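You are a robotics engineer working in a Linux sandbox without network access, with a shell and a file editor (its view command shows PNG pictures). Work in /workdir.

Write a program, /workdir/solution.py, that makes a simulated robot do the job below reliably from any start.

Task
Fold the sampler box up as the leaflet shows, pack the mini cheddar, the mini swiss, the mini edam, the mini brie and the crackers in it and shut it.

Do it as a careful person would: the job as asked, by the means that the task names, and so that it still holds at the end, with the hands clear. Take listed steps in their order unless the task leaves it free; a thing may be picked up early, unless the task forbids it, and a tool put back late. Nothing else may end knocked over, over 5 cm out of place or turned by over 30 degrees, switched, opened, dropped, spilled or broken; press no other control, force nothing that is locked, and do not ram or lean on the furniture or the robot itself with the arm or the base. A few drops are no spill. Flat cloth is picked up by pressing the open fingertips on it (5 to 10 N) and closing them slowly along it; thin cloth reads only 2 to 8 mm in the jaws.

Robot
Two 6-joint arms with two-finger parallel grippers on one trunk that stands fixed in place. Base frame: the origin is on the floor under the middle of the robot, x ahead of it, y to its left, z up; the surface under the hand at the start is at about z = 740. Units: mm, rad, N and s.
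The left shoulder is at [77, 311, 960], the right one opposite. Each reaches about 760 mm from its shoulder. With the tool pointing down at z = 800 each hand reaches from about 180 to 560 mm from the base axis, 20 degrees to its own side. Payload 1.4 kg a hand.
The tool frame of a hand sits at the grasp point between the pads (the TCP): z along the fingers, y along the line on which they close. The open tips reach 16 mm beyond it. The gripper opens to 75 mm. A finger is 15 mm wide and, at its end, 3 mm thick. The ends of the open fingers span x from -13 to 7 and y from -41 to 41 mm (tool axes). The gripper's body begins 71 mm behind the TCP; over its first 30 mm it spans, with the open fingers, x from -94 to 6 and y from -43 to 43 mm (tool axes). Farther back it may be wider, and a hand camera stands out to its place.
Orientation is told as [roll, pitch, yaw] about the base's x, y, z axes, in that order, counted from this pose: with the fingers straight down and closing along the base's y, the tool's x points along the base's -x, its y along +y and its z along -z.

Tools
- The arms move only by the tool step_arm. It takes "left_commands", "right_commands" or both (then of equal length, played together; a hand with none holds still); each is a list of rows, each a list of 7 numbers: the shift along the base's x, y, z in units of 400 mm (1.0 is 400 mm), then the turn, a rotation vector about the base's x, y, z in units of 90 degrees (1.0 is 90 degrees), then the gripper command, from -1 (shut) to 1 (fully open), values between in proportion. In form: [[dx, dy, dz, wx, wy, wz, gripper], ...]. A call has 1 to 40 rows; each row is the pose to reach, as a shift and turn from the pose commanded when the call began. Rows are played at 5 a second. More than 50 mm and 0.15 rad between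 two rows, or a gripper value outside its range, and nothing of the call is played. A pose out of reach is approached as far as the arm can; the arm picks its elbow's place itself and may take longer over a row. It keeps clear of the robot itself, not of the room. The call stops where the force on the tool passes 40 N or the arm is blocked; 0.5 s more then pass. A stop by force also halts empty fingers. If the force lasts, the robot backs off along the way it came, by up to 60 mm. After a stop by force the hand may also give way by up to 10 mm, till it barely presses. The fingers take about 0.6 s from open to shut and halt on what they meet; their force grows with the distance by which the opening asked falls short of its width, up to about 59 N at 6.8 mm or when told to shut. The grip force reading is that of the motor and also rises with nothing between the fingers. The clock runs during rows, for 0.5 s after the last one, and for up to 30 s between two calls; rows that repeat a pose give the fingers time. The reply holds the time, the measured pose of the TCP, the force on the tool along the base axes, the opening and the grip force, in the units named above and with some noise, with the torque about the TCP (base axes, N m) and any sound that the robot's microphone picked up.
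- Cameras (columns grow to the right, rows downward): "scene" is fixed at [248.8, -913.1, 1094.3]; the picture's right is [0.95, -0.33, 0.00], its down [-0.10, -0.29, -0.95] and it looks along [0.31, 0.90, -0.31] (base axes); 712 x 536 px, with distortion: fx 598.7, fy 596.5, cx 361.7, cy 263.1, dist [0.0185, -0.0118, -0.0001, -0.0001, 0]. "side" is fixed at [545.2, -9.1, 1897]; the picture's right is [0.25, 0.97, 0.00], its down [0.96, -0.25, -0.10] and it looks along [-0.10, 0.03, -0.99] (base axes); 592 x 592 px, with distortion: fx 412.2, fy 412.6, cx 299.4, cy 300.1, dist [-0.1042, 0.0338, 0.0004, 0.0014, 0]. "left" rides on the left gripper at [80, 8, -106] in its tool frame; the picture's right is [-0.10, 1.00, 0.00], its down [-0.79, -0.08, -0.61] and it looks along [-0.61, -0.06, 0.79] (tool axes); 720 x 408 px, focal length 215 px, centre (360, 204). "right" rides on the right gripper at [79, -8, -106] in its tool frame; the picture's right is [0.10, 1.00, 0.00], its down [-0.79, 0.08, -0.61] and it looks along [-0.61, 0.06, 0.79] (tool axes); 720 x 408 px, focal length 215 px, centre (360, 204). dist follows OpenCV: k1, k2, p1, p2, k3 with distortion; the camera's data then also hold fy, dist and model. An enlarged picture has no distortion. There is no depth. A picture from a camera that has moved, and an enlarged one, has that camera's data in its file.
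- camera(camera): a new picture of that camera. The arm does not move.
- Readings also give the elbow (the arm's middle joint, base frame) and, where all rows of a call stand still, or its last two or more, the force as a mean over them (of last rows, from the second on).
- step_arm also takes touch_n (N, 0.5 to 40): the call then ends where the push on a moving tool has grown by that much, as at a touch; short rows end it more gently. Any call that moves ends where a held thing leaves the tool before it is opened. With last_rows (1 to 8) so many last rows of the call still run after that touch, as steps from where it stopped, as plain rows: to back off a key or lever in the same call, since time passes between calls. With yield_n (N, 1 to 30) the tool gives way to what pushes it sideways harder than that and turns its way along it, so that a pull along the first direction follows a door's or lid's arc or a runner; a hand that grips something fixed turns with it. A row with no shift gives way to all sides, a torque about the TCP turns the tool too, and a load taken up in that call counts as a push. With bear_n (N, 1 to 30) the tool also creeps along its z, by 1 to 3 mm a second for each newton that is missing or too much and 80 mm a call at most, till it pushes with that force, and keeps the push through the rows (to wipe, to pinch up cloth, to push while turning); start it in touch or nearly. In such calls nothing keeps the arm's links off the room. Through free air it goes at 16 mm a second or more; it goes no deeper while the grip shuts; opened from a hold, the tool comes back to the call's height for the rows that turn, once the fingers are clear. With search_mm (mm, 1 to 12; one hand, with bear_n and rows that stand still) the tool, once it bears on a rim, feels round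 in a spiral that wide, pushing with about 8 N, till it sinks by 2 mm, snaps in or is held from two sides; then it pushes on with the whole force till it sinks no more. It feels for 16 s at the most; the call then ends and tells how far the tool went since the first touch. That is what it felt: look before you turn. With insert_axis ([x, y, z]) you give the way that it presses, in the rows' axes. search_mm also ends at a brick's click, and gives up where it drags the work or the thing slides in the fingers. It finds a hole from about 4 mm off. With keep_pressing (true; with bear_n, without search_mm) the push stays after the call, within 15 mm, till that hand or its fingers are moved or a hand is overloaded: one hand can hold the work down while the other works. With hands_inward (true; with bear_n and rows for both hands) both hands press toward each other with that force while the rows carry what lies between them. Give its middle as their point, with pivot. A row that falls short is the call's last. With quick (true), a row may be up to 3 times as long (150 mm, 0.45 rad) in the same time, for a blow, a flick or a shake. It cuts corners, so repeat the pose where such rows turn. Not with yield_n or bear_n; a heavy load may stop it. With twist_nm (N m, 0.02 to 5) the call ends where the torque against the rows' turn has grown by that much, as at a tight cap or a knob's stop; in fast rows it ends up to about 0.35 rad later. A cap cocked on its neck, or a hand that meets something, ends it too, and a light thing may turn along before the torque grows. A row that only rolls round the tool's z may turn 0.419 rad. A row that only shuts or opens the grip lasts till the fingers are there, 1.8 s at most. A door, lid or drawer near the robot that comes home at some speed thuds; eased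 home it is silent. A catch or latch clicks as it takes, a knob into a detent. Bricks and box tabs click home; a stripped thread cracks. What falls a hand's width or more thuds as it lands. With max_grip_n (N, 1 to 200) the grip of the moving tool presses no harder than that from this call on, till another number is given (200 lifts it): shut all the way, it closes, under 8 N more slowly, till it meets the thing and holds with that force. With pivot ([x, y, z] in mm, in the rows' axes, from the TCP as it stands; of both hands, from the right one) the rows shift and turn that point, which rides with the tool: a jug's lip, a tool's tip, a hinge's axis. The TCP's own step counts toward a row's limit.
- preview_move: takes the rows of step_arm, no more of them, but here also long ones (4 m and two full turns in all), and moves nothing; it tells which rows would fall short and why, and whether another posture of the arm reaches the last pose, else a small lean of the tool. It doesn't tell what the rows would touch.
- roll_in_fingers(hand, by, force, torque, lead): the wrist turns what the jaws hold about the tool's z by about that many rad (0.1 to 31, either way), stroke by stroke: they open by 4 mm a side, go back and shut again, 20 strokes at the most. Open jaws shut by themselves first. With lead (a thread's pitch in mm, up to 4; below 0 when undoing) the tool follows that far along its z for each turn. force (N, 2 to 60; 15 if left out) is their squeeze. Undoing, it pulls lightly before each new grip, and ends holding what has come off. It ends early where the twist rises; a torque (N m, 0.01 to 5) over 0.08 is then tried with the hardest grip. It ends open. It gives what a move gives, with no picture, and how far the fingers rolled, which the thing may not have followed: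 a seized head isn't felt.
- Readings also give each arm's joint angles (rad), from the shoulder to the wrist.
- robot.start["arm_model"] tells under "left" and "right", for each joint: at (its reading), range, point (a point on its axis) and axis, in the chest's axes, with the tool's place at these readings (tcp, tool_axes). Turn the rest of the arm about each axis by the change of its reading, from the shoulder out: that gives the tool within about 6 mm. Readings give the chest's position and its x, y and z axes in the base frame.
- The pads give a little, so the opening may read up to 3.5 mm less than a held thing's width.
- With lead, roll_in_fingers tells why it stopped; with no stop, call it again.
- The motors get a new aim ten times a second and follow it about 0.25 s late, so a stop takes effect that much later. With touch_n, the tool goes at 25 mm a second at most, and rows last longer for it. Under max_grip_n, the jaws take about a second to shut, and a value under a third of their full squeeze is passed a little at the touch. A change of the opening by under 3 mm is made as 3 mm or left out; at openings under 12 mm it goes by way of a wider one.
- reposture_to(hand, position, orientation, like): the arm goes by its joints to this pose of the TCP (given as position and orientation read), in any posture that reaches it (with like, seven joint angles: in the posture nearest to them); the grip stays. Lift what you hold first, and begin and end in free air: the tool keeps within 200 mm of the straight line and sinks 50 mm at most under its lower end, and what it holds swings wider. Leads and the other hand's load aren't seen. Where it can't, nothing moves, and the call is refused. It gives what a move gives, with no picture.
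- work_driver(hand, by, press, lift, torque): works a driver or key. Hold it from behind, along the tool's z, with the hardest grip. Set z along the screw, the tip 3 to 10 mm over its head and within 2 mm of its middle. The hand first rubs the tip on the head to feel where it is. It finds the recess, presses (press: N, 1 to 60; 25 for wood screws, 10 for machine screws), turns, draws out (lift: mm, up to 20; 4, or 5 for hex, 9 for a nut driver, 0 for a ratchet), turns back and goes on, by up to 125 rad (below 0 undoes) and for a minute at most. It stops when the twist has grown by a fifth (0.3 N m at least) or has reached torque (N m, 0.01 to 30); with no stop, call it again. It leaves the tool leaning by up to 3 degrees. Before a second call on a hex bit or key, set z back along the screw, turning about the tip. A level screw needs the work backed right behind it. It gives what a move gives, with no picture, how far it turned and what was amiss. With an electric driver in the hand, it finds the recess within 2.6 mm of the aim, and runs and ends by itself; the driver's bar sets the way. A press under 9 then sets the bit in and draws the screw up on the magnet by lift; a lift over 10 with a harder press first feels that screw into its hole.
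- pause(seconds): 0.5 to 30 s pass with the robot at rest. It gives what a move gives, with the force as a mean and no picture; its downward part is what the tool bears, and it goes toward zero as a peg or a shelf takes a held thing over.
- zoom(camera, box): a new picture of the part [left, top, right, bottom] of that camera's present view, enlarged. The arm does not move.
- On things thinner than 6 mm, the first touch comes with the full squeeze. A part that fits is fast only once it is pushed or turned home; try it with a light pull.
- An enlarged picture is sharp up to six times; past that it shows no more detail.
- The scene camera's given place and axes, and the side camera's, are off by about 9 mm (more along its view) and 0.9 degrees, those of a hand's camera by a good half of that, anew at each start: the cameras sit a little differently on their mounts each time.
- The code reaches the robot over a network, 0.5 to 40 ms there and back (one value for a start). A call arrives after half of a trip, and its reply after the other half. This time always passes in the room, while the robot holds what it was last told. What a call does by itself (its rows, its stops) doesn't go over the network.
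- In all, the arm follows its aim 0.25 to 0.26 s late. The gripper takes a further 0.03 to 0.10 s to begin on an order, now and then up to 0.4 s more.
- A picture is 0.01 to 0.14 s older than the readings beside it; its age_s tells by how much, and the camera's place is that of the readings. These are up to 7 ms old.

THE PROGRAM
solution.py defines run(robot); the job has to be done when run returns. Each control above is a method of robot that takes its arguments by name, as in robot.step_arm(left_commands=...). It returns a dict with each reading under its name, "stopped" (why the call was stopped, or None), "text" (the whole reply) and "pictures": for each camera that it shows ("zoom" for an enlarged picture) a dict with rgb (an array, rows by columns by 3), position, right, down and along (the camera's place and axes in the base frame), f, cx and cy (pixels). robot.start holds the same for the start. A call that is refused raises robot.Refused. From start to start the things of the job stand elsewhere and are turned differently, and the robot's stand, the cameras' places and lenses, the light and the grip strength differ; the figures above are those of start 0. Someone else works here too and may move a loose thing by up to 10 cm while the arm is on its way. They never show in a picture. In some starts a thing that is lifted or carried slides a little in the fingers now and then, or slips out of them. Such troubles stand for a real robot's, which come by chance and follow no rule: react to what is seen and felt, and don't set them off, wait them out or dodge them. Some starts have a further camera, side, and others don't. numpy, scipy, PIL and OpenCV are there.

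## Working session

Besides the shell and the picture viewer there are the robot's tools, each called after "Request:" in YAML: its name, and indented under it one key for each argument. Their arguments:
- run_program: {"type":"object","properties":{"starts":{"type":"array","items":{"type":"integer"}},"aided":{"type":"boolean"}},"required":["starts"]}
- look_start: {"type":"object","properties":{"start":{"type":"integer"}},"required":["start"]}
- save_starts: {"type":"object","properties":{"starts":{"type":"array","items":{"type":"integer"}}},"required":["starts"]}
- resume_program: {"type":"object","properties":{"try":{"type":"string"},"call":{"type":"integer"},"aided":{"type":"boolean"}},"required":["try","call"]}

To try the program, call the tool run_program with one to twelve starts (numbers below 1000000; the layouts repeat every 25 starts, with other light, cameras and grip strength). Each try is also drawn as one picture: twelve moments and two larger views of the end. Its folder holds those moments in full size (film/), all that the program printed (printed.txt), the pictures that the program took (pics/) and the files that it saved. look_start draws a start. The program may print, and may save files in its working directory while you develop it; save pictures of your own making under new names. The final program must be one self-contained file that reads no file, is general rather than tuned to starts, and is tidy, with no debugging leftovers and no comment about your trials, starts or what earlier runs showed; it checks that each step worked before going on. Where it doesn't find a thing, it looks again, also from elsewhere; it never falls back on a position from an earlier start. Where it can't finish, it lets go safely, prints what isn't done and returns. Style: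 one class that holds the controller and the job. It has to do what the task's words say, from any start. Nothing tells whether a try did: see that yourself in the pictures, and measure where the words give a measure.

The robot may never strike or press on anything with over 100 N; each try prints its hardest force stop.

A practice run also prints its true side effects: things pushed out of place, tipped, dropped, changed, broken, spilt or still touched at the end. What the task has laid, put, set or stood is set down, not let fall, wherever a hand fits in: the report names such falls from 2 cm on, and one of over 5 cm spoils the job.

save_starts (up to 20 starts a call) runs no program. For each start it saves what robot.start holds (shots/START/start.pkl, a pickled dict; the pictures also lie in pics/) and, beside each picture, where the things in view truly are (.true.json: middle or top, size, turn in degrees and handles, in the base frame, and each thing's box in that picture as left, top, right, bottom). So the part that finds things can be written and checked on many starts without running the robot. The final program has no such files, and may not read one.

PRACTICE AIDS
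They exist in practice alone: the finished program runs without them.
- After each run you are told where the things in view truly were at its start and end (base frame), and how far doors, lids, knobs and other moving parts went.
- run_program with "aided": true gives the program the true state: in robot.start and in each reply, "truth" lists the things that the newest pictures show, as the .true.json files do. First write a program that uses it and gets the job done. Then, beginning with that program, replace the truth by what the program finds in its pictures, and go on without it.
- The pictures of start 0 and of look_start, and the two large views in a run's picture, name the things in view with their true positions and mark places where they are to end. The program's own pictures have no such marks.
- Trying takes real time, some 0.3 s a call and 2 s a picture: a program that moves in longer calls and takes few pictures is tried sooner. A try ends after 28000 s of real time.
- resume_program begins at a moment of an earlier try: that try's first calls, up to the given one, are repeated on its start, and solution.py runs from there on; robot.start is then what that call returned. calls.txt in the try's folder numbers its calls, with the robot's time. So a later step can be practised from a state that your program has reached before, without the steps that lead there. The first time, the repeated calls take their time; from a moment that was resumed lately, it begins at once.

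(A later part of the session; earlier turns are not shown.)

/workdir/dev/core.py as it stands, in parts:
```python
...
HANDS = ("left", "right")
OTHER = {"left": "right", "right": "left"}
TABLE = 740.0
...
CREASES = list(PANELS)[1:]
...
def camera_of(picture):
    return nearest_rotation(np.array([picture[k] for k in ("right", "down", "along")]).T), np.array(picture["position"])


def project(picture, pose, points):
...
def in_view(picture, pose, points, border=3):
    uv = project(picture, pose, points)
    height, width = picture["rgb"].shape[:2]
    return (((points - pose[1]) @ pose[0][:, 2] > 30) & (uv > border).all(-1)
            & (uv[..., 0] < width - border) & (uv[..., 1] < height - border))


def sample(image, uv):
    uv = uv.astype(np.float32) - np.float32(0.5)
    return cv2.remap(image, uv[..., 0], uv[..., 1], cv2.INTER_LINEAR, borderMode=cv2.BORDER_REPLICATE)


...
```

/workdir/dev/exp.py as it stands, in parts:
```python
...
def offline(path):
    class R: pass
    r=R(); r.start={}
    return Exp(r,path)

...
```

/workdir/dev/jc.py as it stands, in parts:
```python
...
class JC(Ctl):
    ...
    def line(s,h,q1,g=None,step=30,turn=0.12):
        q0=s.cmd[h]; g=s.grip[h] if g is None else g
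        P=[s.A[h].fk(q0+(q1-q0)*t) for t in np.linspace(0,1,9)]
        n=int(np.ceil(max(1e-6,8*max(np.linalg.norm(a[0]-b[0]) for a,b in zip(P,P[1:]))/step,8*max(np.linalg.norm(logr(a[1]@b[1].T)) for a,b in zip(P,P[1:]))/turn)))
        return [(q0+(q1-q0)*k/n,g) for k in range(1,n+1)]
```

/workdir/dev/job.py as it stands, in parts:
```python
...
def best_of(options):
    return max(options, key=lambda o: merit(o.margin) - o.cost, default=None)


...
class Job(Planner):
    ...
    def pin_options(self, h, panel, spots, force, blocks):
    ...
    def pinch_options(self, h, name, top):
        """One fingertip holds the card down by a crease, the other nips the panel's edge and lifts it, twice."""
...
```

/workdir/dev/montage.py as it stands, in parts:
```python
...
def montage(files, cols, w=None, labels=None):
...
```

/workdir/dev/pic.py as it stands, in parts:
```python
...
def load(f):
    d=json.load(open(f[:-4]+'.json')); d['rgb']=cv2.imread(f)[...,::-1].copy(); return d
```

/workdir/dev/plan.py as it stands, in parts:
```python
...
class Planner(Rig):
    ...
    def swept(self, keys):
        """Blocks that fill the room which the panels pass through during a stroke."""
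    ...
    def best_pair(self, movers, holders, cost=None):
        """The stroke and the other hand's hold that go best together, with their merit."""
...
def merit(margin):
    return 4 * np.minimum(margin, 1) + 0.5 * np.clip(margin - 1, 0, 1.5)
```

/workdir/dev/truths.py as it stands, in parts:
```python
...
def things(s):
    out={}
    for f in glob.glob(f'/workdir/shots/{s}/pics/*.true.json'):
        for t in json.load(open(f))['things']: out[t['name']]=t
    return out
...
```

View /workdir/runs/074_start22/film.png

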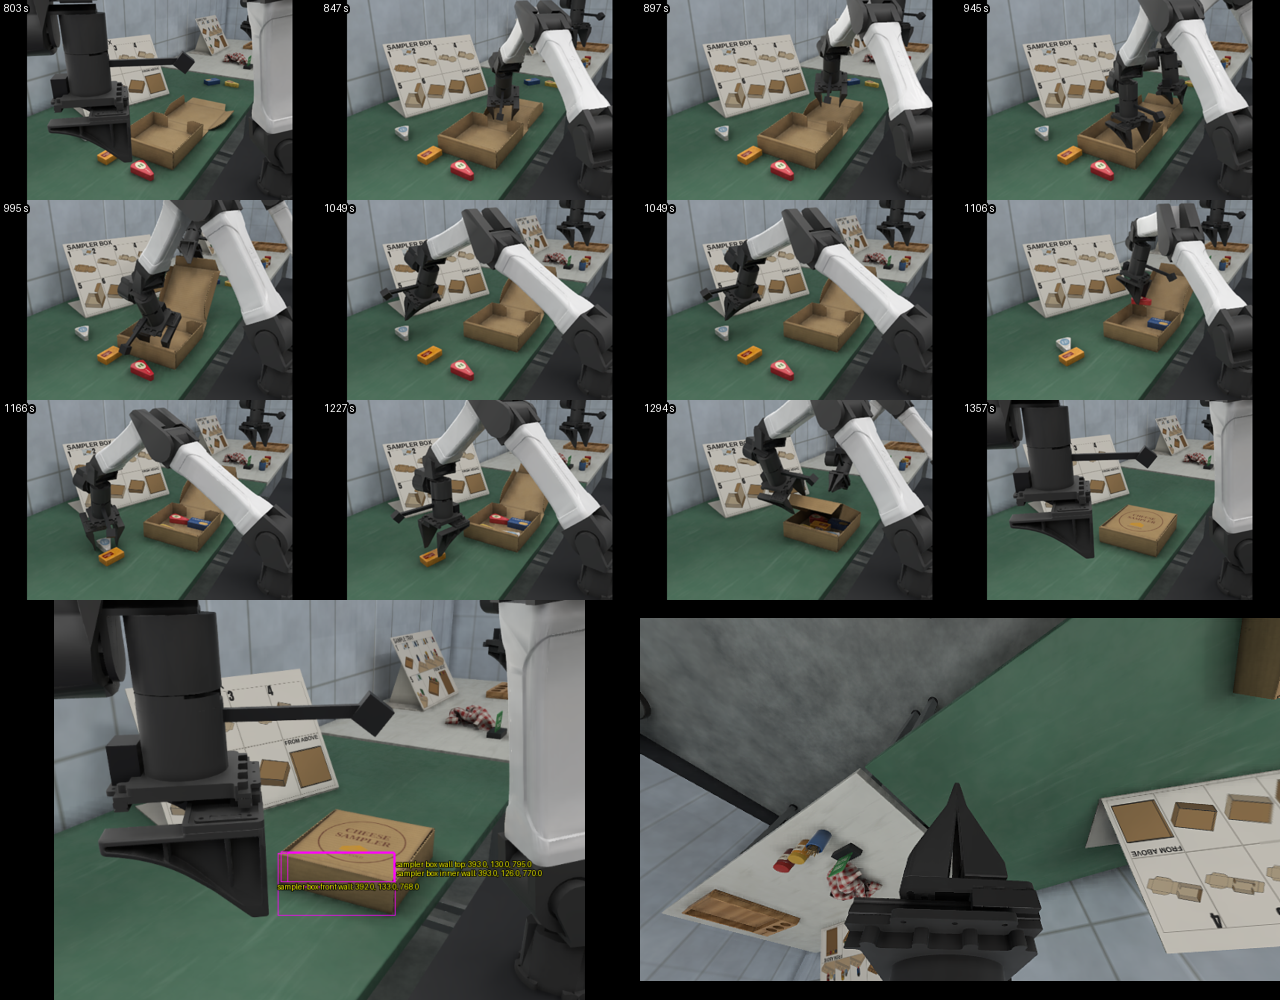

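```bash
cd /workdir
head -24 runs/074_start22/printed.txt | cut -c1-200; ls runs/074_start22/pics | tail -56 | grep png | tr '\n' ' '
```

```text
flap=60 wing+=99 lid=-1 box [420.0, 113.0, 741.0] -178.0 tilt 0
SAVED  1211 t 1019.4
shift left 2.9 {along: 0, flip: 1, pitch: 0}
  settled [-0.6  0.5 -1.3]
flap=60 wing+=99 lid=-1 wing-=96 back=30 box [401.0, 2.0, 741.0] -179.0 tilt 0
SAVED  1247 t 1043.5
fetch left 2.2 {tilt: 25, spin: 180, bearing: 0}
  settled [-7.6  2.3 -9.3]
flap=60 wing+=99 lid=-1 wing-=96 back=30 box [401.0, 2.0, 741.0] -179.0 tilt 0
SAVED  1265 t 1064.0
crackers 4.3 True right 1.5 {flip: -1, pitch: 0}
  settled [ 0.1 -0.4  0.9]
  held 41.4 9.6
flap=60 wing+=99 lid=-1 wing-=96 back=30 box [401.0, 2.0, 741.0] -179.0 tilt 0
SAVED  1295 t 1091.1
edam 4.2 True left 4.1 {flip: 1, pitch: 15}
  settled [ 0.6  0.5 -0.3]
  held 42.0 3.0
flap=60 wing+=99 lid=-1 wing-=96 back=30 box [401.0, 2.0, 741.0] -179.0 tilt 0
SAVED  1335 t 1122.2
swiss 4.1 True right 5.3 {flip: 1, pitch: 15}
  settled [-0.4 -0.1 -0.5]
  held 45.0 5.2
flap=60 wing+=99 lid=-1 wing-=96 back=30 box [401.0, 2.0, 741.0] -179.0 tilt 0
1613_zoom.png 1614_zoom.png 1636_zoom.png 1637_zoom.png 1642_zoom.png 1643_zoom.png 1648_zoom.png 1649_zoom.png 1652_zoom.png 1653_zoom.png 1661_zoom.png 1662_zoom.png 1670_zoom.png 1671_zoom.png 1676_zoom.png 1677_zoom.png 1680_zoom.png 1681_zoom.png 1684_zoom.png 1685_zoom.png 1688_zoom.png 1689_zoom.png 1692_zoom.png 1693_zoom.png 1700_zoom.png 1701_side.png 1703_zoom.png 1704_side.png 
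```

```bash
cd /workdir
cat dev/montage.py dev/truths.py dev/pic.py dev/crop.py; python3 - <<'EOF'
import pickle,numpy as np
np.set_printoptions(precision=2,suppress=True)
for s in range(25):
    st=pickle.load(open(f'/workdir/shots/{s}/start.pkl','rb'))
    print(s,*[(n,np.array(p['position']).round().tolist(),p['rgb'].shape[:2],round(p['f'])) for n,p in st['pictures'].items() if n in('scene','side')])
EOF
```

```text
import sys, cv2, numpy as np
def montage(files, cols, w=None, labels=None):
    ims=[cv2.imread(f) if isinstance(f,str) else f for f in files]
    if w is None: w=ims[0].shape[1]
    ims=[cv2.resize(i,(w,int(i.shape[0]*w/i.shape[1])),interpolation=cv2.INTER_AREA if w<i.shape[1] else cv2.INTER_CUBIC) for i in ims]
    h=max(i.shape[0] for i in ims)
    rows=(len(ims)+cols-1)//cols
    out=np.zeros((rows*h,cols*w,3),np.uint8)
    for k,i in enumerate(ims):
        i=i.copy()
        if labels: cv2.putText(i,str(labels[k]),(4,16),cv2.FONT_HERSHEY_SIMPLEX,0.5,(0,255,255),1)
        out[k//cols*h:k//cols*h+i.shape[0],k%cols*w:k%cols*w+w]=i
    return out
if __name__=='__main__':
    out,cols,w=sys.argv[1],int(sys.argv[2]),int(sys.argv[3])
    fs=sys.argv[4:]
    cv2.imwrite(out,montage(fs,cols,w,[f[-28:] for f in fs]))
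import json,glob,numpy as np,pickle
def things(s):
    out={}
    for f in glob.glob(f'/workdir/shots/{s}/pics/*.true.json'):
        for t in json.load(open(f))['things']: out[t['name']]=t
    return out
if __name__=='__main__':
  for s in range(25):
    T=things(s); b=T['sampler box']
    st=pickle.load(open(f'/workdir/shots/{s}/start.pkl','rb'))
    print(s,b['centre'],b['size'],b['yaw'],T['sampler box inside']['size'],list(st['pictures']), len(T))
    print('    ',[(n[-7:],T[n]['centre'][:2],T[n]['size'],T[n]['yaw']) for n in T if not n.startswith('sampler')])
import json,cv2,numpy as np
def load(f):
    d=json.load(open(f[:-4]+'.json')); d['rgb']=cv2.imread(f)[...,::-1].copy(); return d
import sys,cv2,numpy as np
# crop.py cols width frac files...  -> dev/m.png (central crop, tight tiles)
cols,w,fr=int(sys.argv[1]),int(sys.argv[2]),float(sys.argv[3]); T=[]
for f in sys.argv[4:]:
    im=cv2.imread(f); H,W=im.shape[:2]; a=min(W,int(W*fr)); b=min(H,int(a*.75)); im=im[(H-b)//2:(H+b)//2,(W-a)//2:(W+a)//2]
    im=cv2.resize(im,(w,int(w*b/a)),interpolation=cv2.INTER_AREA); t=np.zeros((int(w*.75),w,3),np.uint8); t[:im.shape[0]]=im[:t.shape[0]]
    cv2.putText(t,f.split('/')[-1][:-4],(3,12),0,.4,(0,255,255)); T.append(t)
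while len(T)%cols: T.append(T[0]*0)
cv2.imwrite('/workdir/dev/m.png',np.vstack([np.hstack(T[i:i+cols]) for i in range(0,len(T),cols)]))
0 ('scene', [249.0, -913.0, 1094.0], (536, 712), 599) ('side', [545.0, -9.0, 1897.0], (592, 592), 412)
1 ('scene', [94.0, 863.0, 1066.0], (536, 712), 727) ('side', [207.0, 124.0, 1820.0], (592, 592), 388)
2 ('scene', [121.0, 992.0, 1166.0], (536, 712), 663) ('side', [242.0, 255.0, 1852.0], (592, 592), 450)
3 ('scene', [214.0, -977.0, 1143.0], (536, 712), 727) ('side', [-14.0, 251.0, 2174.0], (592, 592), 691)
4 ('scene', [201.0, 880.0, 1182.0], (536, 712), 608) ('side', [222.0, -176.0, 1904.0], (592, 592), 370)
5 ('scene', [53.0, 1296.0, 1200.0], (536, 712), 727) ('side', [-11.0, -32.0, 2211.0], (592, 592), 524)
6 ('scene', [-29.0, 921.0, 1159.0], (536, 712), 727) ('side', [209.0, 271.0, 1895.0], (592, 592), 500)
7 ('scene', [283.0, -921.0, 1302.0], (536, 712), 623) ('side', [174.0, -22.0, 1895.0], (592, 592), 432)
8 ('scene', [71.0, 875.0, 1141.0], (536, 712), 710) ('side', [192.0, 15.0, 1851.0], (592, 592), 451)
9 ('scene', [436.0, -991.0, 1142.0], (536, 712), 571) ('side', [581.0, 108.0, 1921.0], (592, 592), 428)
10 ('scene', [35.0, 875.0, 1273.0], (536, 712), 593) ('side', [101.0, 15.0, 1857.0], (592, 592), 497)
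11 ('scene', [138.0, 818.0, 1121.0], (536, 712), 639) ('side', [141.0, -367.0, 2110.0], (592, 592), 693)
12 ('scene', [-21.0, 1009.0, 1204.0], (536, 712), 707) ('side', [105.0, 119.0, 1878.0], (592, 592), 430)
13 ('scene', [127.0, -1008.0, 1200.0], (536, 712), 672) ('side', [92.0, -118.0, 2212.0], (592, 592), 517)
14 ('scene', [11.0, 880.0, 1087.0], (536, 712), 727) ('side', [250.0, 108.0, 1917.0], (592, 592), 445)
15 ('scene', [-493.0, -1496.0, 1472.0], (536, 712), 727) ('side', [60.0, -174.0, 1916.0], (592, 592), 405)
16 ('scene', [29.0, -1222.0, 1125.0], (536, 712), 727) ('side', [348.0, -17.0, 1881.0], (592, 592), 488)
17 ('scene', [42.0, -845.0, 1218.0], (536, 712), 653) ('side', [197.0, 149.0, 1862.0], (592, 592), 497)
18 ('scene', [-182.0, 756.0, 1294.0], (536, 712), 727) ('side', [172.0, 134.0, 1876.0], (592, 592), 434)
19 ('scene', [125.0, -1016.0, 1080.0], (536, 712), 682) ('side', [145.0, 154.0, 1899.0], (592, 592), 473)
20 ('scene', [5.0, 1608.0, 1541.0], (536, 712), 727) ('side', [185.0, 152.0, 1821.0], (592, 592), 492)
21 ('scene', [761.0, 877.0, 1255.0], (536, 712), 649) ('side', [191.0, -59.0, 1860.0], (592, 592), 407)
22 ('scene', [42.0, 758.0, 1191.0], (536, 712), 721) ('side', [188.0, 254.0, 2190.0], (592, 592), 559)
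23 ('scene', [26.0, 838.0, 1123.0], (536, 712), 693) ('side', [215.0, -71.0, 1862.0], (592, 592), 404)
24 ('scene', [10.0, 823.0, 1108.0], (536, 712), 727) ('side', [-18.0, 106.0, 2190.0], (592, 592), 702)
```

Request:
save_starts:
  starts: [100,101,102,103,104,105,106,107,108,109,110,111,112,113,114,115,116,117,118,119]

```text
shots/100: start.pkl, pics/000_scene.true.json, pics/000_right.true.json, pics/000_left.true.json, pics/000_side.true.json
shots/101: start.pkl, pics/000_scene.true.json, pics/000_right.true.json, pics/000_left.true.json, pics/000_side.true.json
shots/102: start.pkl, pics/000_scene.true.json, pics/000_right.true.json, pics/000_left.true.json, pics/000_side.true.json
shots/103: start.pkl, pics/000_scene.true.json, pics/000_right.true.json, pics/000_left.true.json, pics/000_side.true.json
shots/104: start.pkl, pics/000_scene.true.json, pics/000_right.true.json, pics/000_left.true.json, pics/000_side.true.json
shots/105: start.pkl, pics/000_scene.true.json, pics/000_right.true.json, pics/000_left.true.json, pics/000_side.true.json
shots/106: start.pkl, pics/000_scene.true.json, pics/000_right.true.json, pics/000_left.true.json, pics/000_side.true.json
shots/107: start.pkl, pics/000_scene.true.json, pics/000_right.true.json, pics/000_left.true.json, pics/000_side.true.json
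shots/108: start.pkl, pics/000_scene.true.json, pics/000_right.true.json, pics/000_left.true.json, pics/000_side.true.json
shots/109: start.pkl, pics/000_scene.true.json, pics/000_right.true.json, pics/000_left.true.json, pics/000_side.true.json
shots/110: start.pkl, pics/000_scene.true.json, pics/000_right.true.json, pics/000_left.true.json, pics/000_side.true.json
shots/111: start.pkl, pics/000_scene.true.json, pics/000_right.true.json, pics/000_left.true.json, pics/000_side.true.json
shots/112: start.pkl, pics/000_scene.true.json, pics/000_right.true.json, pics/000_left.true.json, pics/000_side.true.json
shots/113: start.pkl, pics/000_scene.true.json, pics/000_right.true.json, pics/000_left.true.json, pics/000_side.true.json
shots/114: start.pkl, pics/000_scene.true.json, pics/000_right.true.json, pics/000_left.true.json, pics/000_side.true.json
shots/115: start.pkl, pics/000_scene.true.json, pics/000_right.true.json, pics/000_left.true.json, pics/000_side.true.json
shots/116: start.pkl, pics/000_scene.true.json, pics/000_right.true.json, pics/000_left.true.json, pics/000_side.true.json
shots/117: start.pkl, pics/000_scene.true.json, pics/000_right.true.json, pics/000_left.true.json, pics/000_side.true.json
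shots/118: start.pkl, pics/000_scene.true.json, pics/000_right.true.json, pics/000_left.true.json, pics/000_side.true.json
shots/119: start.pkl, pics/000_scene.true.json, pics/000_right.true.json, pics/000_left.true.json, pics/000_side.true.json
```

```bash
cd /workdir; python3 - <<'EOF'
import pickle,numpy as np,sys
sys.path.insert(0,'dev')
from truths import things
for s in range(100,120):
    st=pickle.load(open(f'/workdir/shots/{s}/start.pkl','rb')); b=things(s)['sampler box']; a=things(s-100)['sampler box']
    print(s,*[(n,np.array(p['position']).round().tolist(),round(p['f'])) for n,p in st['pictures'].items() if n in('scene','side')],b['centre'][:2],b['yaw'],a['centre'][:2],a['yaw'])
EOF
python3 dev/montage.py dev/m.png 5 356 $(for s in $(seq 0 24); do echo shots/$s/pics/000_scene.png; done)
```

```text
100 ('scene', [215.0, -902.0, 1171.0], 634) ('side', [108.0, -178.0, 2136.0], 692) [439.0, -1.0] 148.0 [439.0, -1.0] 148.0
101 ('scene', [7.0, 790.0, 1169.0], 727) ('side', [292.0, -69.0, 1847.0], 452) [494.0, 104.0] 171.0 [494.0, 104.0] 171.0
102 ('scene', [-95.0, 904.0, 1077.0], 625) ('side', [182.0, 294.0, 1830.0], 430) [425.0, 175.0] 171.0 [425.0, 175.0] 171.0
103 ('scene', [-58.0, -1263.0, 1153.0], 727) ('side', [528.0, -168.0, 1912.0], 477) [441.0, -62.0] -166.0 [441.0, -62.0] -166.0
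104 ('scene', [208.0, -1034.0, 1158.0], 640) ('side', [244.0, 214.0, 1871.0], 499) [392.0, 36.0] 165.0 [392.0, 36.0] 165.0
105 ('scene', [87.0, 931.0, 1189.0], 670) ('side', [632.0, 24.0, 1918.0], 397) [438.0, 58.0] -171.0 [438.0, 59.0] -171.0
106 ('scene', [188.0, 1022.0, 1086.0], 727) ('side', [214.0, -37.0, 1922.0], 404) [442.0, 147.0] 154.0 [442.0, 147.0] 154.0
107 ('scene', [110.0, -909.0, 1231.0], 655) ('side', [238.0, -175.0, 1913.0], 441) [474.0, 11.0] 174.0 [474.0, 11.0] 174.0
108 ('scene', [202.0, 927.0, 1088.0], 690) ('side', [243.0, 104.0, 1856.0], 477) [376.0, 71.0] 155.0 [376.0, 71.0] 155.0
109 ('scene', [-27.0, -1631.0, 1350.0], 727) ('side', [674.0, 36.0, 1931.0], 399) [490.0, 57.0] -171.0 [490.0, 57.0] -171.0
110 ('scene', [-83.0, 820.0, 1256.0], 667) ('side', [41.0, -22.0, 1834.0], 387) [407.0, 151.0] -179.0 [407.0, 151.0] -179.0
111 ('scene', [-65.0, 1417.0, 1591.0], 727) ('side', [245.0, -53.0, 1822.0], 480) [418.0, 6.0] -168.0 [418.0, 6.0] -168.0
112 ('scene', [66.0, -777.0, 1188.0], 710) ('side', [-32.0, 133.0, 2203.0], 586) [369.0, 130.0] -165.0 [369.0, 131.0] -165.0
113 ('scene', [202.0, -1050.0, 1144.0], 688) ('side', [550.0, -6.0, 1912.0], 408) [457.0, 6.0] 156.0 [457.0, 6.0] 156.0
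114 ('scene', [438.0, 961.0, 1192.0], 727) ('side', [177.0, -204.0, 1891.0], 388) [462.0, -8.0] 165.0 [462.0, -8.0] 165.0
115 ('scene', [60.0, -971.0, 1186.0], 653) ('side', [496.0, -157.0, 2296.0], 515) [321.0, 64.0] 156.0 [321.0, 64.0] 156.0
116 ('scene', [136.0, 844.0, 1238.0], 694) ('side', [308.0, 174.0, 1858.0], 545) [472.0, 34.0] 167.0 [472.0, 34.0] 167.0
117 ('scene', [-543.0, 1966.0, 1387.0], 727) ('side', [478.0, -79.0, 1884.0], 436) [493.0, -59.0] 2.0 [493.0, -59.0] 2.0
118 ('scene', [3.0, -811.0, 1176.0], 666) ('side', [103.0, 442.0, 2120.0], 672) [457.0, 105.0] 176.0 [457.0, 105.0] 176.0
119 ('scene', [24.0, 1206.0, 1200.0], 727) ('side', [211.0, -66.0, 1902.0], 379) [506.0, 1.0] 157.0 [506.0, 1.0] 157.0
```

View /workdir/dev/m.png

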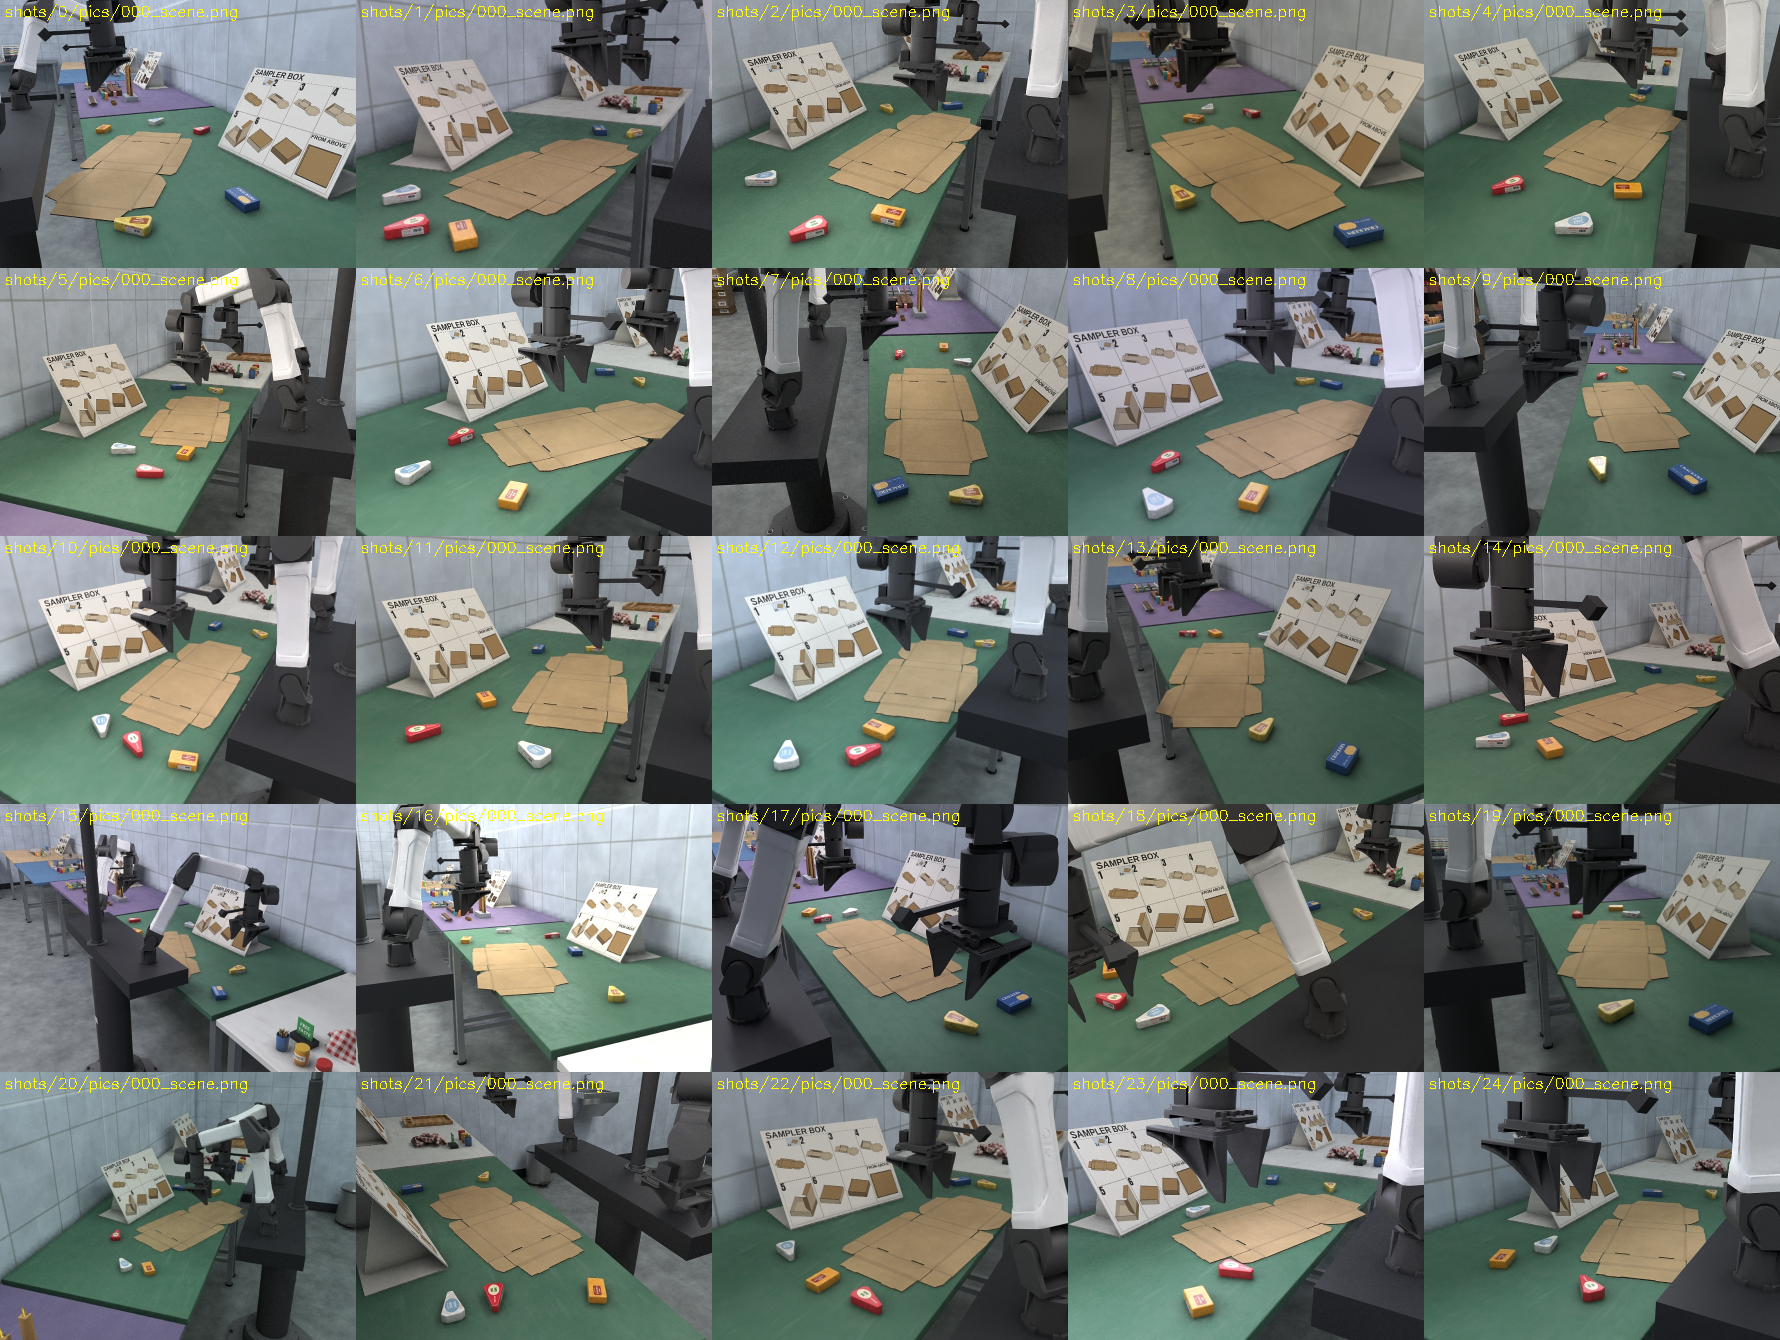

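```bash
cd /workdir/dev; cat > t4.py <<'EOF'
from core import *
import pickle
from montage import montage
ims=[]
xs,ys=np.arange(1050,100,-4.),np.arange(850,-850,-4.)
g=np.stack(np.broadcast_arrays(xs[:,None],ys[None],TABLE),-1)
for s in range(25):
    st=pickle.load(open(f'/workdir/shots/{s}/start.pkl','rb')); p=st['pictures']['side']
    im=sample(p['rgb'],project(p,camera_of(p),g))*in_view(p,camera_of(p),g)[...,None]
    ims.append(im[...,::-1].astype(np.uint8).copy())
cv2.imwrite('m.png',montage(ims,4,425,list(range(25))))
EOF
python3 t4.py
```

```text
(no output)
```

View /workdir/dev/m.png

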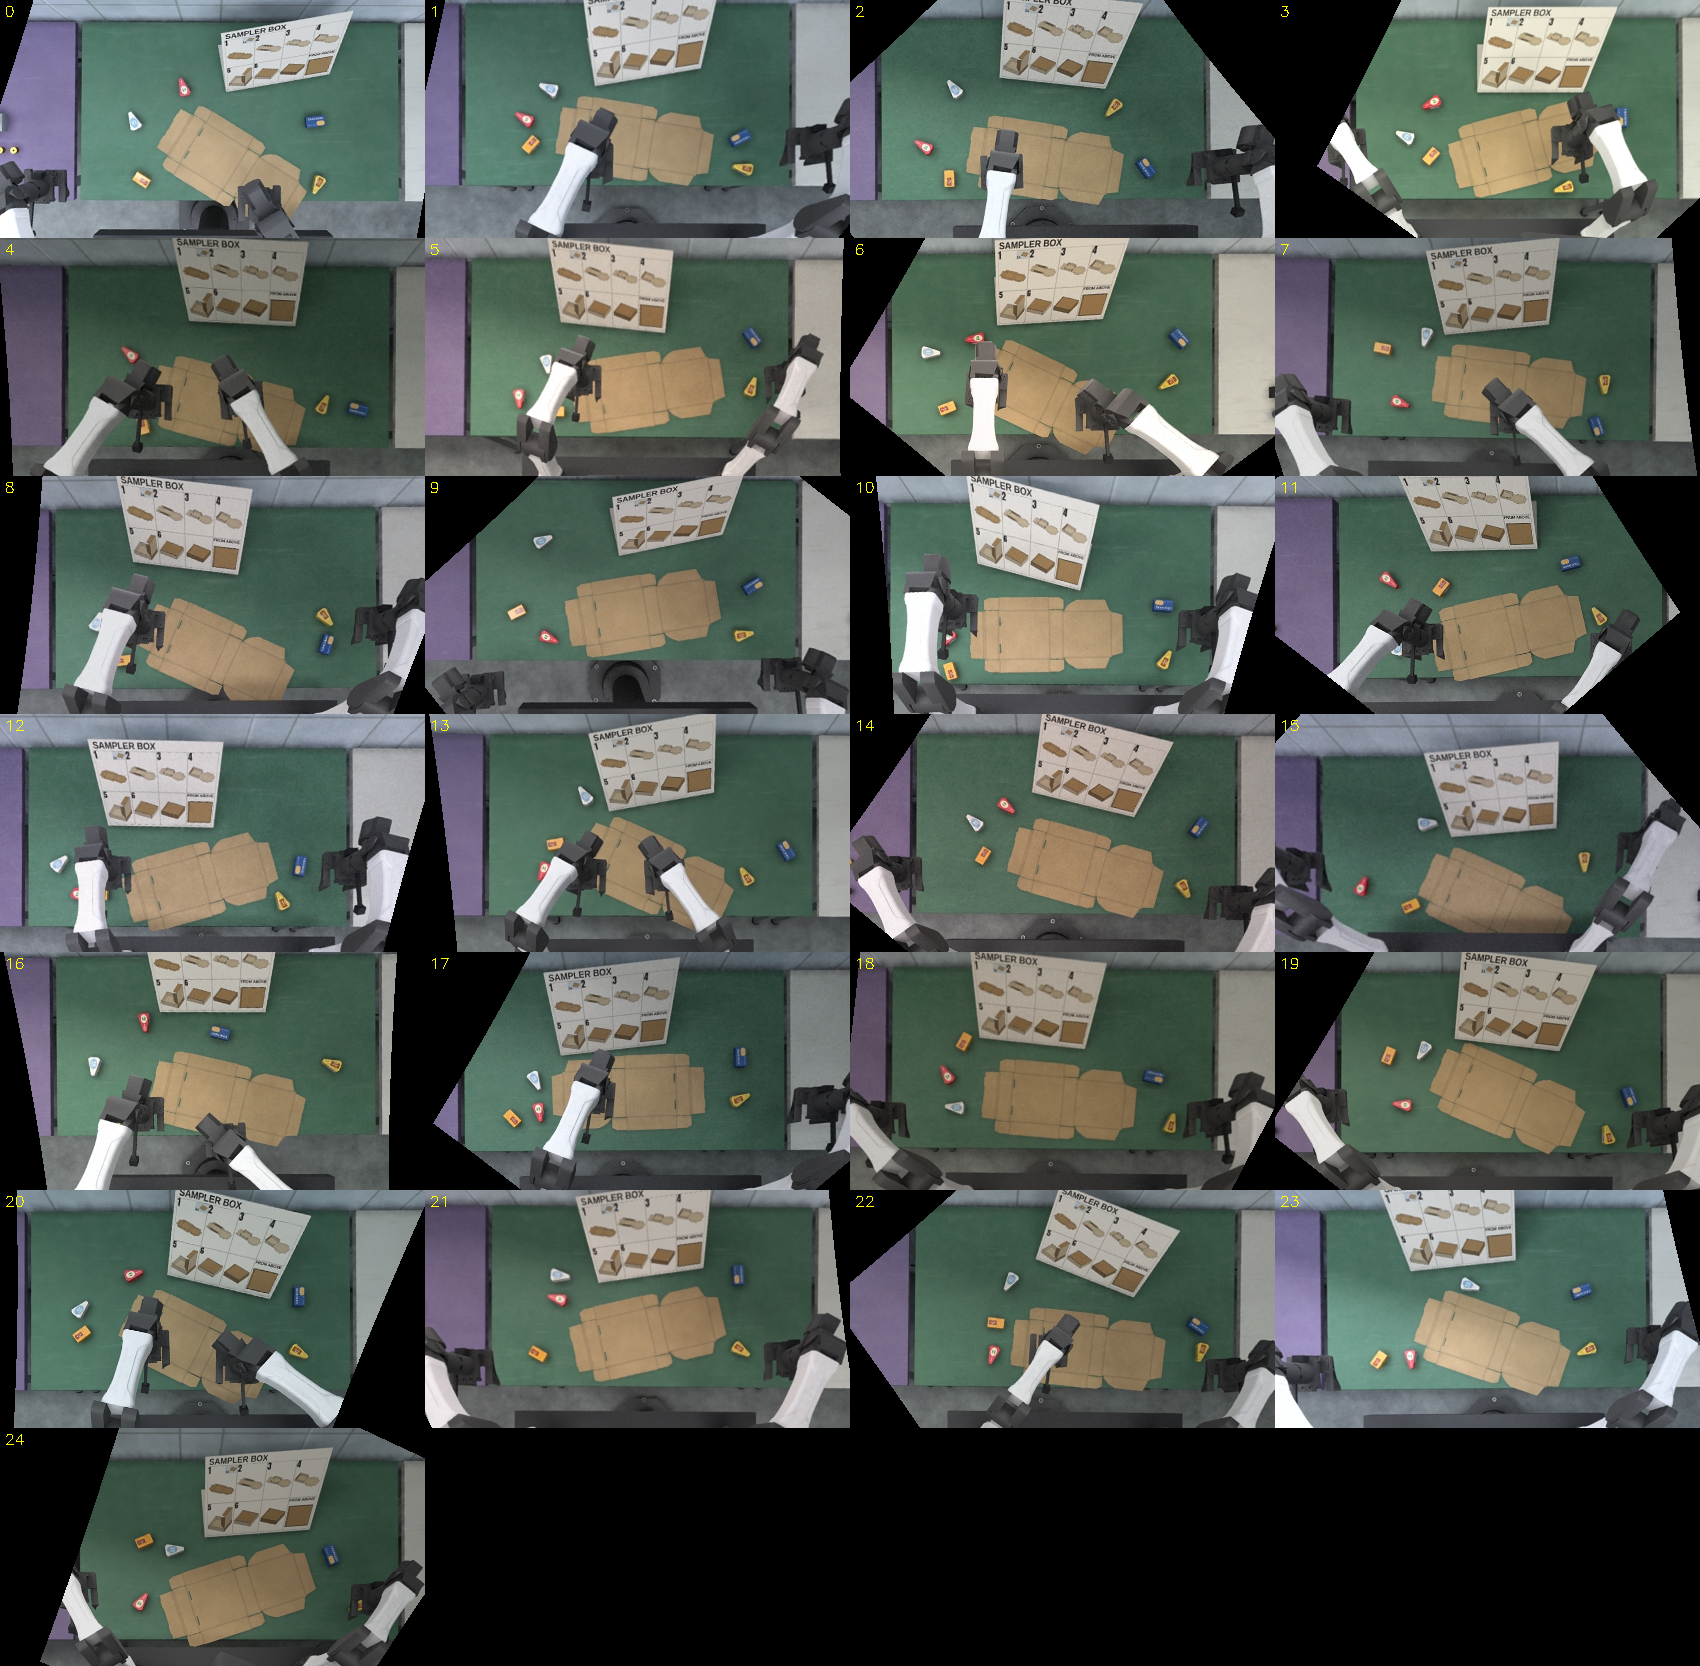

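```bash
cd /workdir; ls runs/048_start22/pics/*.png | tail -2; ls runs/046_start22/pics/*.png | tail -2;  python3 dev/montage.py dev/m.png 3 592 $(ls runs/046_start22/pics/*zoom.png | head -1) $(ls runs/048_start22/pics/*zoom.png | tail -1) $(ls runs/063_start22/pics/*zoom.png | tail -1) $(ls runs/074_start22/pics/*zoom.png | head -1) runs/074_start22/pics/1613_zoom.png runs/074_start22/pics/1703_zoom.png
```

```text
runs/048_start22/pics/622_zoom.png
runs/048_start22/pics/683_zoom.png
runs/046_start22/pics/320_zoom.png
runs/046_start22/pics/321_zoom.png
```

View /workdir/dev/m.png

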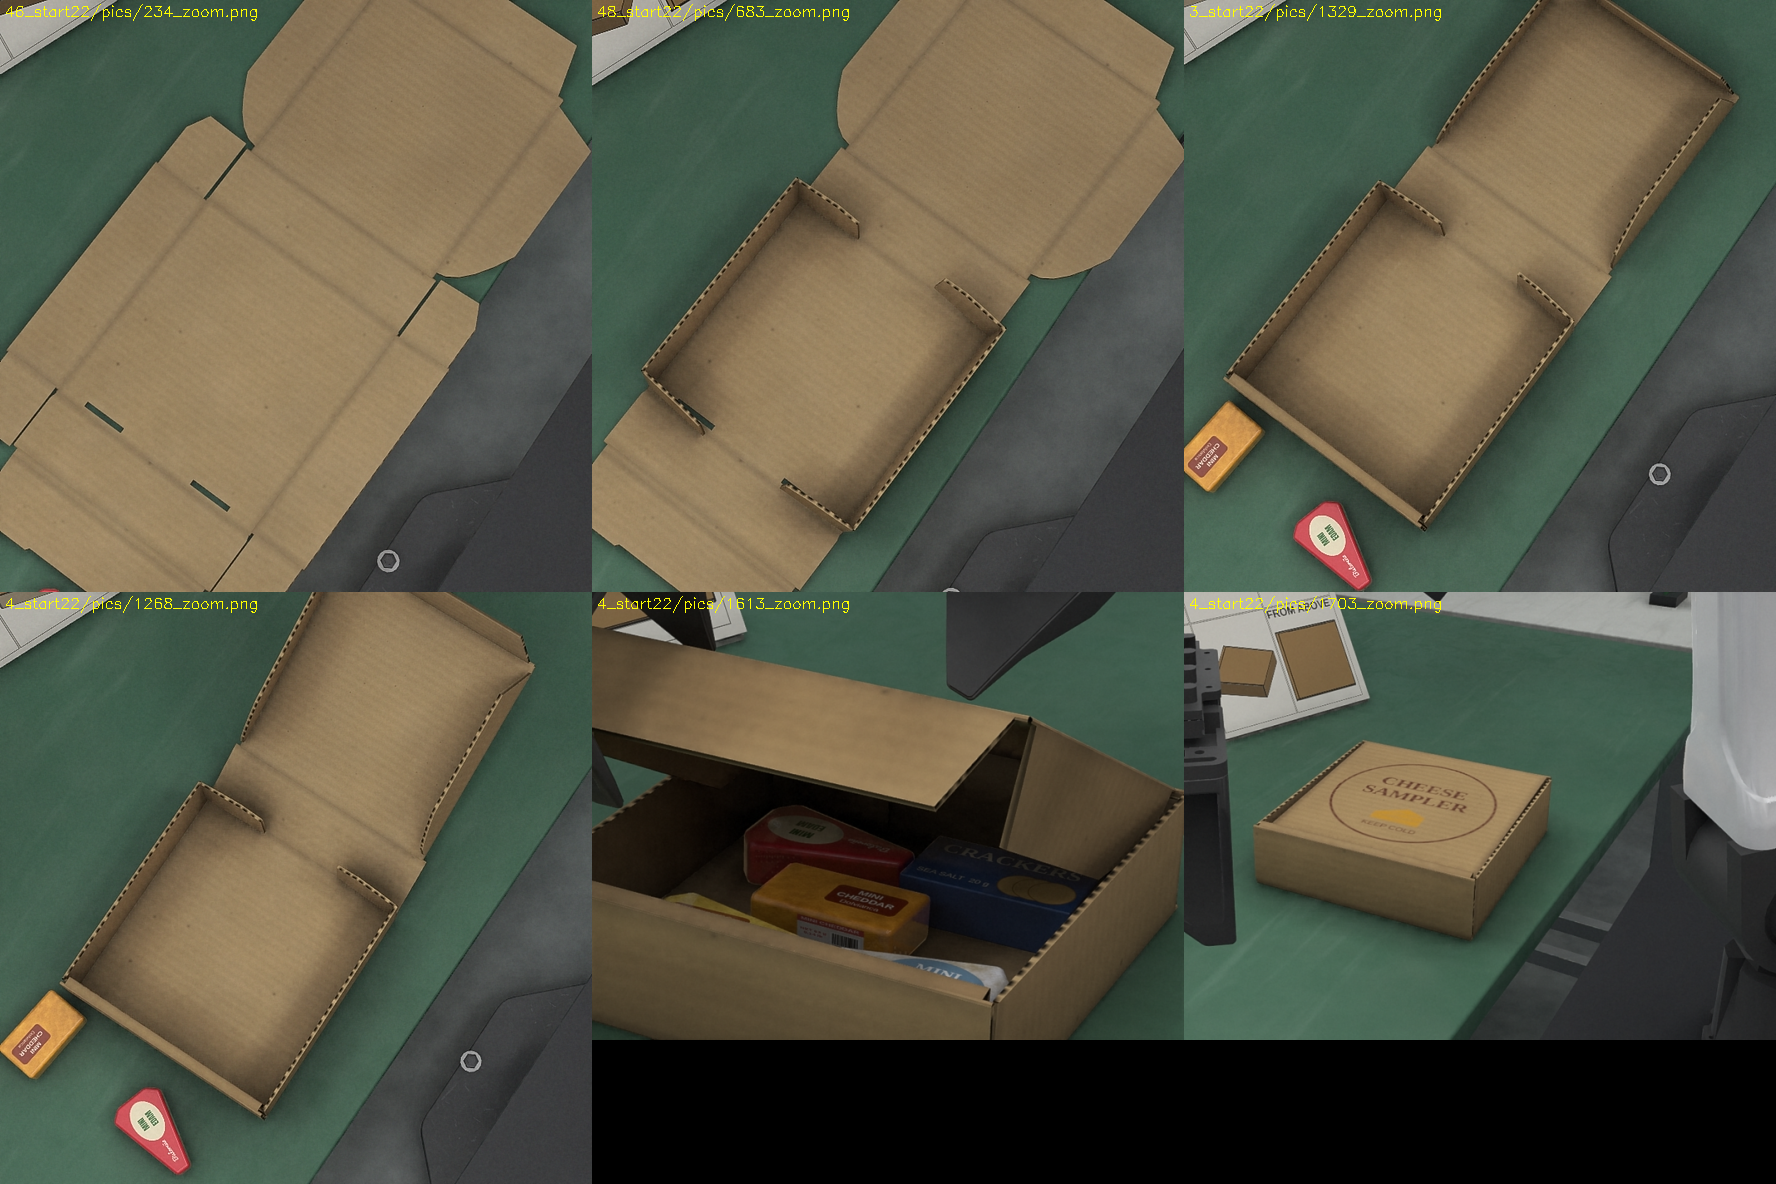

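```bash
cd /workdir/dev; cat > feas.py <<'EOF'
from exp import *
import sys
c=offline('/workdir/runs/074_start22/state1495.pkl'); c.blocks=[]; c.table_edge=100.
class Got(Exception): pass
def pinned(tag, strokes, panel, spots, cost=None, force=24.0):
    pairs=[]
    for h in HANDS:
        o=strokes(h); pairs.append(c.best_pair(o, o and c.pin_options(OTHER[h], panel, spots, force, c.swept(o[0].keys)), cost))
    s,a,b=max(pairs,key=lambda p:p[0]); raise Got(s, a.hand[0] if a else '-')
c.pinned=pinned
def m(fn,*a):
    try: fn(*a)
    except Got as g: return g.args
def lift(n):
    o=best_of([o for h in HANDS for o in c.pinch_options(h,n,48)]); return (merit(o.margin)-o.cost,o.hand[0]) if o else (-np.inf,'-')
Z=dict.fromkeys(CREASES,0.)
S={'side+':82,'side-':82}; E={**S,**{e:86 for e in('fear+','fear-','bear+','bear-')}}; T={**E,'side+':89,'side-':89,'front':90,'top':80,'inner':100}; W={**T,'wing+':96,'wing-':96}
EE={**S,**{e:-35 for e in('fear+','fear-','bear+','bear-')}}
steps=[('lift side+',{},lambda:lift('side+')),('lift side-',{},lambda:lift('side-')),
('fold side+',{'side+':22},lambda:m(c.fold,'side+',152)),('fold side-',{'side-':22},lambda:m(c.fold,'side-',152)),
*[(f'ear {e}',EE,lambda e=e:m(c.fold_ear,e,175)) for e in('fear+','fear-','bear+','bear-')],
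('lift inner',E,lambda:lift('inner')),('roll',{**E,'inner':15,'top':8},lambda:m(c.roll)),
('lift wing+',T,lambda:lift('wing+')),('lift wing-',T,lambda:lift('wing-')),
('fold wing+',{**T,'wing+':22},lambda:m(c.fold,'wing+',172)),('fold wing-',{**T,'wing-':22},lambda:m(c.fold,'wing-',172)),
('lift flap',W,lambda:lift('flap')),('fold flap',{**W,'flap':22},lambda:m(c.fold,'flap',106)),
('prop',{**W,'flap':60},lambda:m(c.prop_lid)),('swing',{**W,'flap':60,'back':14,'lid':-2},lambda:m(c.swing_lid,13))]
ys=(-90,-50,-10,30,70,110,160,210)
for name,ang,f in steps:
    print(name,ys); t=time.time()
    for x in (360,385,410,435,460):
        row=[]
        for y in ys:
            c.place=np.array([x,y,np.pi]); c.angles={**Z,**ang}; s,h=f(); row.append(f'{s:5.1f}{h}' if s>-9 else '    - ')
        print(x,*row,flush=True)
    print('  %.2f s'%((time.time()-t)/40),flush=True)
EOF
OMP_NUM_THREADS=1 nohup python3 feas.py > feas.txt 2>&1 &
cat > t5.py <<'EOF'
from core import *
import pickle
from truths import things
np.set_printoptions(precision=2,suppress=True,linewidth=220)
rows={}
for s in list(range(25))+list(range(100,120)):
    st=pickle.load(open(f'/workdir/shots/{s}/start.pkl','rb')); p=st['pictures']['side']; import json
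    for t in json.load(open(f'/workdir/shots/{s}/pics/000_side.true.json'))['things']:
        if s==0 and t['name'].startswith('mini e'): print(t)
    break
EOF
python3 t5.py
```

```text
{'name': 'mini edam', 'centre': [714.0, 122.0, 751.0], 'size': [75.0, 48.0, 22.0], 'yaw': -161.0, 'tilt': 0, 'foot_top_z': [740.0, 762.0], 'box': [345, 372, 368, 398]}
```

```bash
cd /workdir/dev; cat > t5.py <<'EOF'
from core import *
import pickle,json
np.set_printoptions(precision=2,suppress=True,linewidth=220)
names=['mini cheddar','mini swiss','mini edam','mini brie','crackers']
tiles={n:[] for n in names}; plot=np.zeros((900,900,3),np.uint8)
for s in list(range(25))+list(range(100,120)):
    st=pickle.load(open(f'/workdir/shots/{s}/start.pkl','rb'))
    for cam,p in st['pictures'].items():
        for t in json.load(open(f'/workdir/shots/{s}/pics/000_{cam}.true.json'))['things']:
            if t['name'] in names and 'box' in t:
                l,u,r,d=t['box']
                if min(r-l,d-u)<16 or l<3 or u<3: continue
                im=p['rgb'][max(u-3,0):d+3,max(l-3,0):r+3]
                tiles[t['name']].append(cv2.resize(im,(50,50),interpolation=cv2.INTER_AREA))
                px=cv2.GaussianBlur(im.astype(np.float32),(0,0),.7).reshape(-1,3)[::max(1,im.size//900)]; tot=px.sum(1)+10
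                a,b=(px[:,0]-px[:,1])/tot,(px[:,1]-px[:,2])/tot
                plot[np.clip(450-b*900,0,899).astype(int),np.clip(350+a*900,0,899).astype(int)]=[(0,140,255),(0,255,255),(0,0,255),(255,255,255),(255,80,0)][names.index(t['name'])]
        if cam=='side':
            pose=camera_of(p); b=[t for t in json.load(open(f'/workdir/shots/{s}/pics/000_{cam}.true.json'))['things'] if t['name']=='sampler box']
            if b:
                uv=project(p,pose,np.array(b[0]['centre'])+np.c_[np.random.uniform(-70,70,(40,2)),np.zeros(40)]).astype(int); px=cv2.GaussianBlur(p['rgb'].astype(np.float32),(0,0),.7)[uv[:,1],uv[:,0]]; tot=px.sum(1)+10
                a,b=(px[:,0]-px[:,1])/tot,(px[:,1]-px[:,2])/tot
                for x,y in zip(a,b): cv2.circle(plot,(int(350+x*900),int(450-y*900)),1,(255,0,255),-1)
for v in np.arange(-.3,.61,.1):
    cv2.line(plot,(int(350+v*900),0),(int(350+v*900),899),(60,60,60)); cv2.line(plot,(0,int(450-v*900)),(899,int(450-v*900)),(60,60,60))
    cv2.putText(plot,'%.1f'%v,(int(350+v*900),890),0,.4,(255,255,255)); cv2.putText(plot,'%.1f'%v,(2,int(450-v*900)),0,.4,(255,255,255))
rows=[]
for n in names:
    T=tiles[n][::2][:54]; T+=[T[0]*0]*(54-len(T)); rows+=[np.hstack(T[i:i+18]) for i in (0,18,36)]
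im=np.vstack(rows)[...,::-1]; im=np.vstack([im,np.zeros((900-im.shape[0],900,3),np.uint8)])
cv2.imwrite('m.png',np.hstack([plot,im]))
EOF
python3 t5.py
```

```text
(no output)
```

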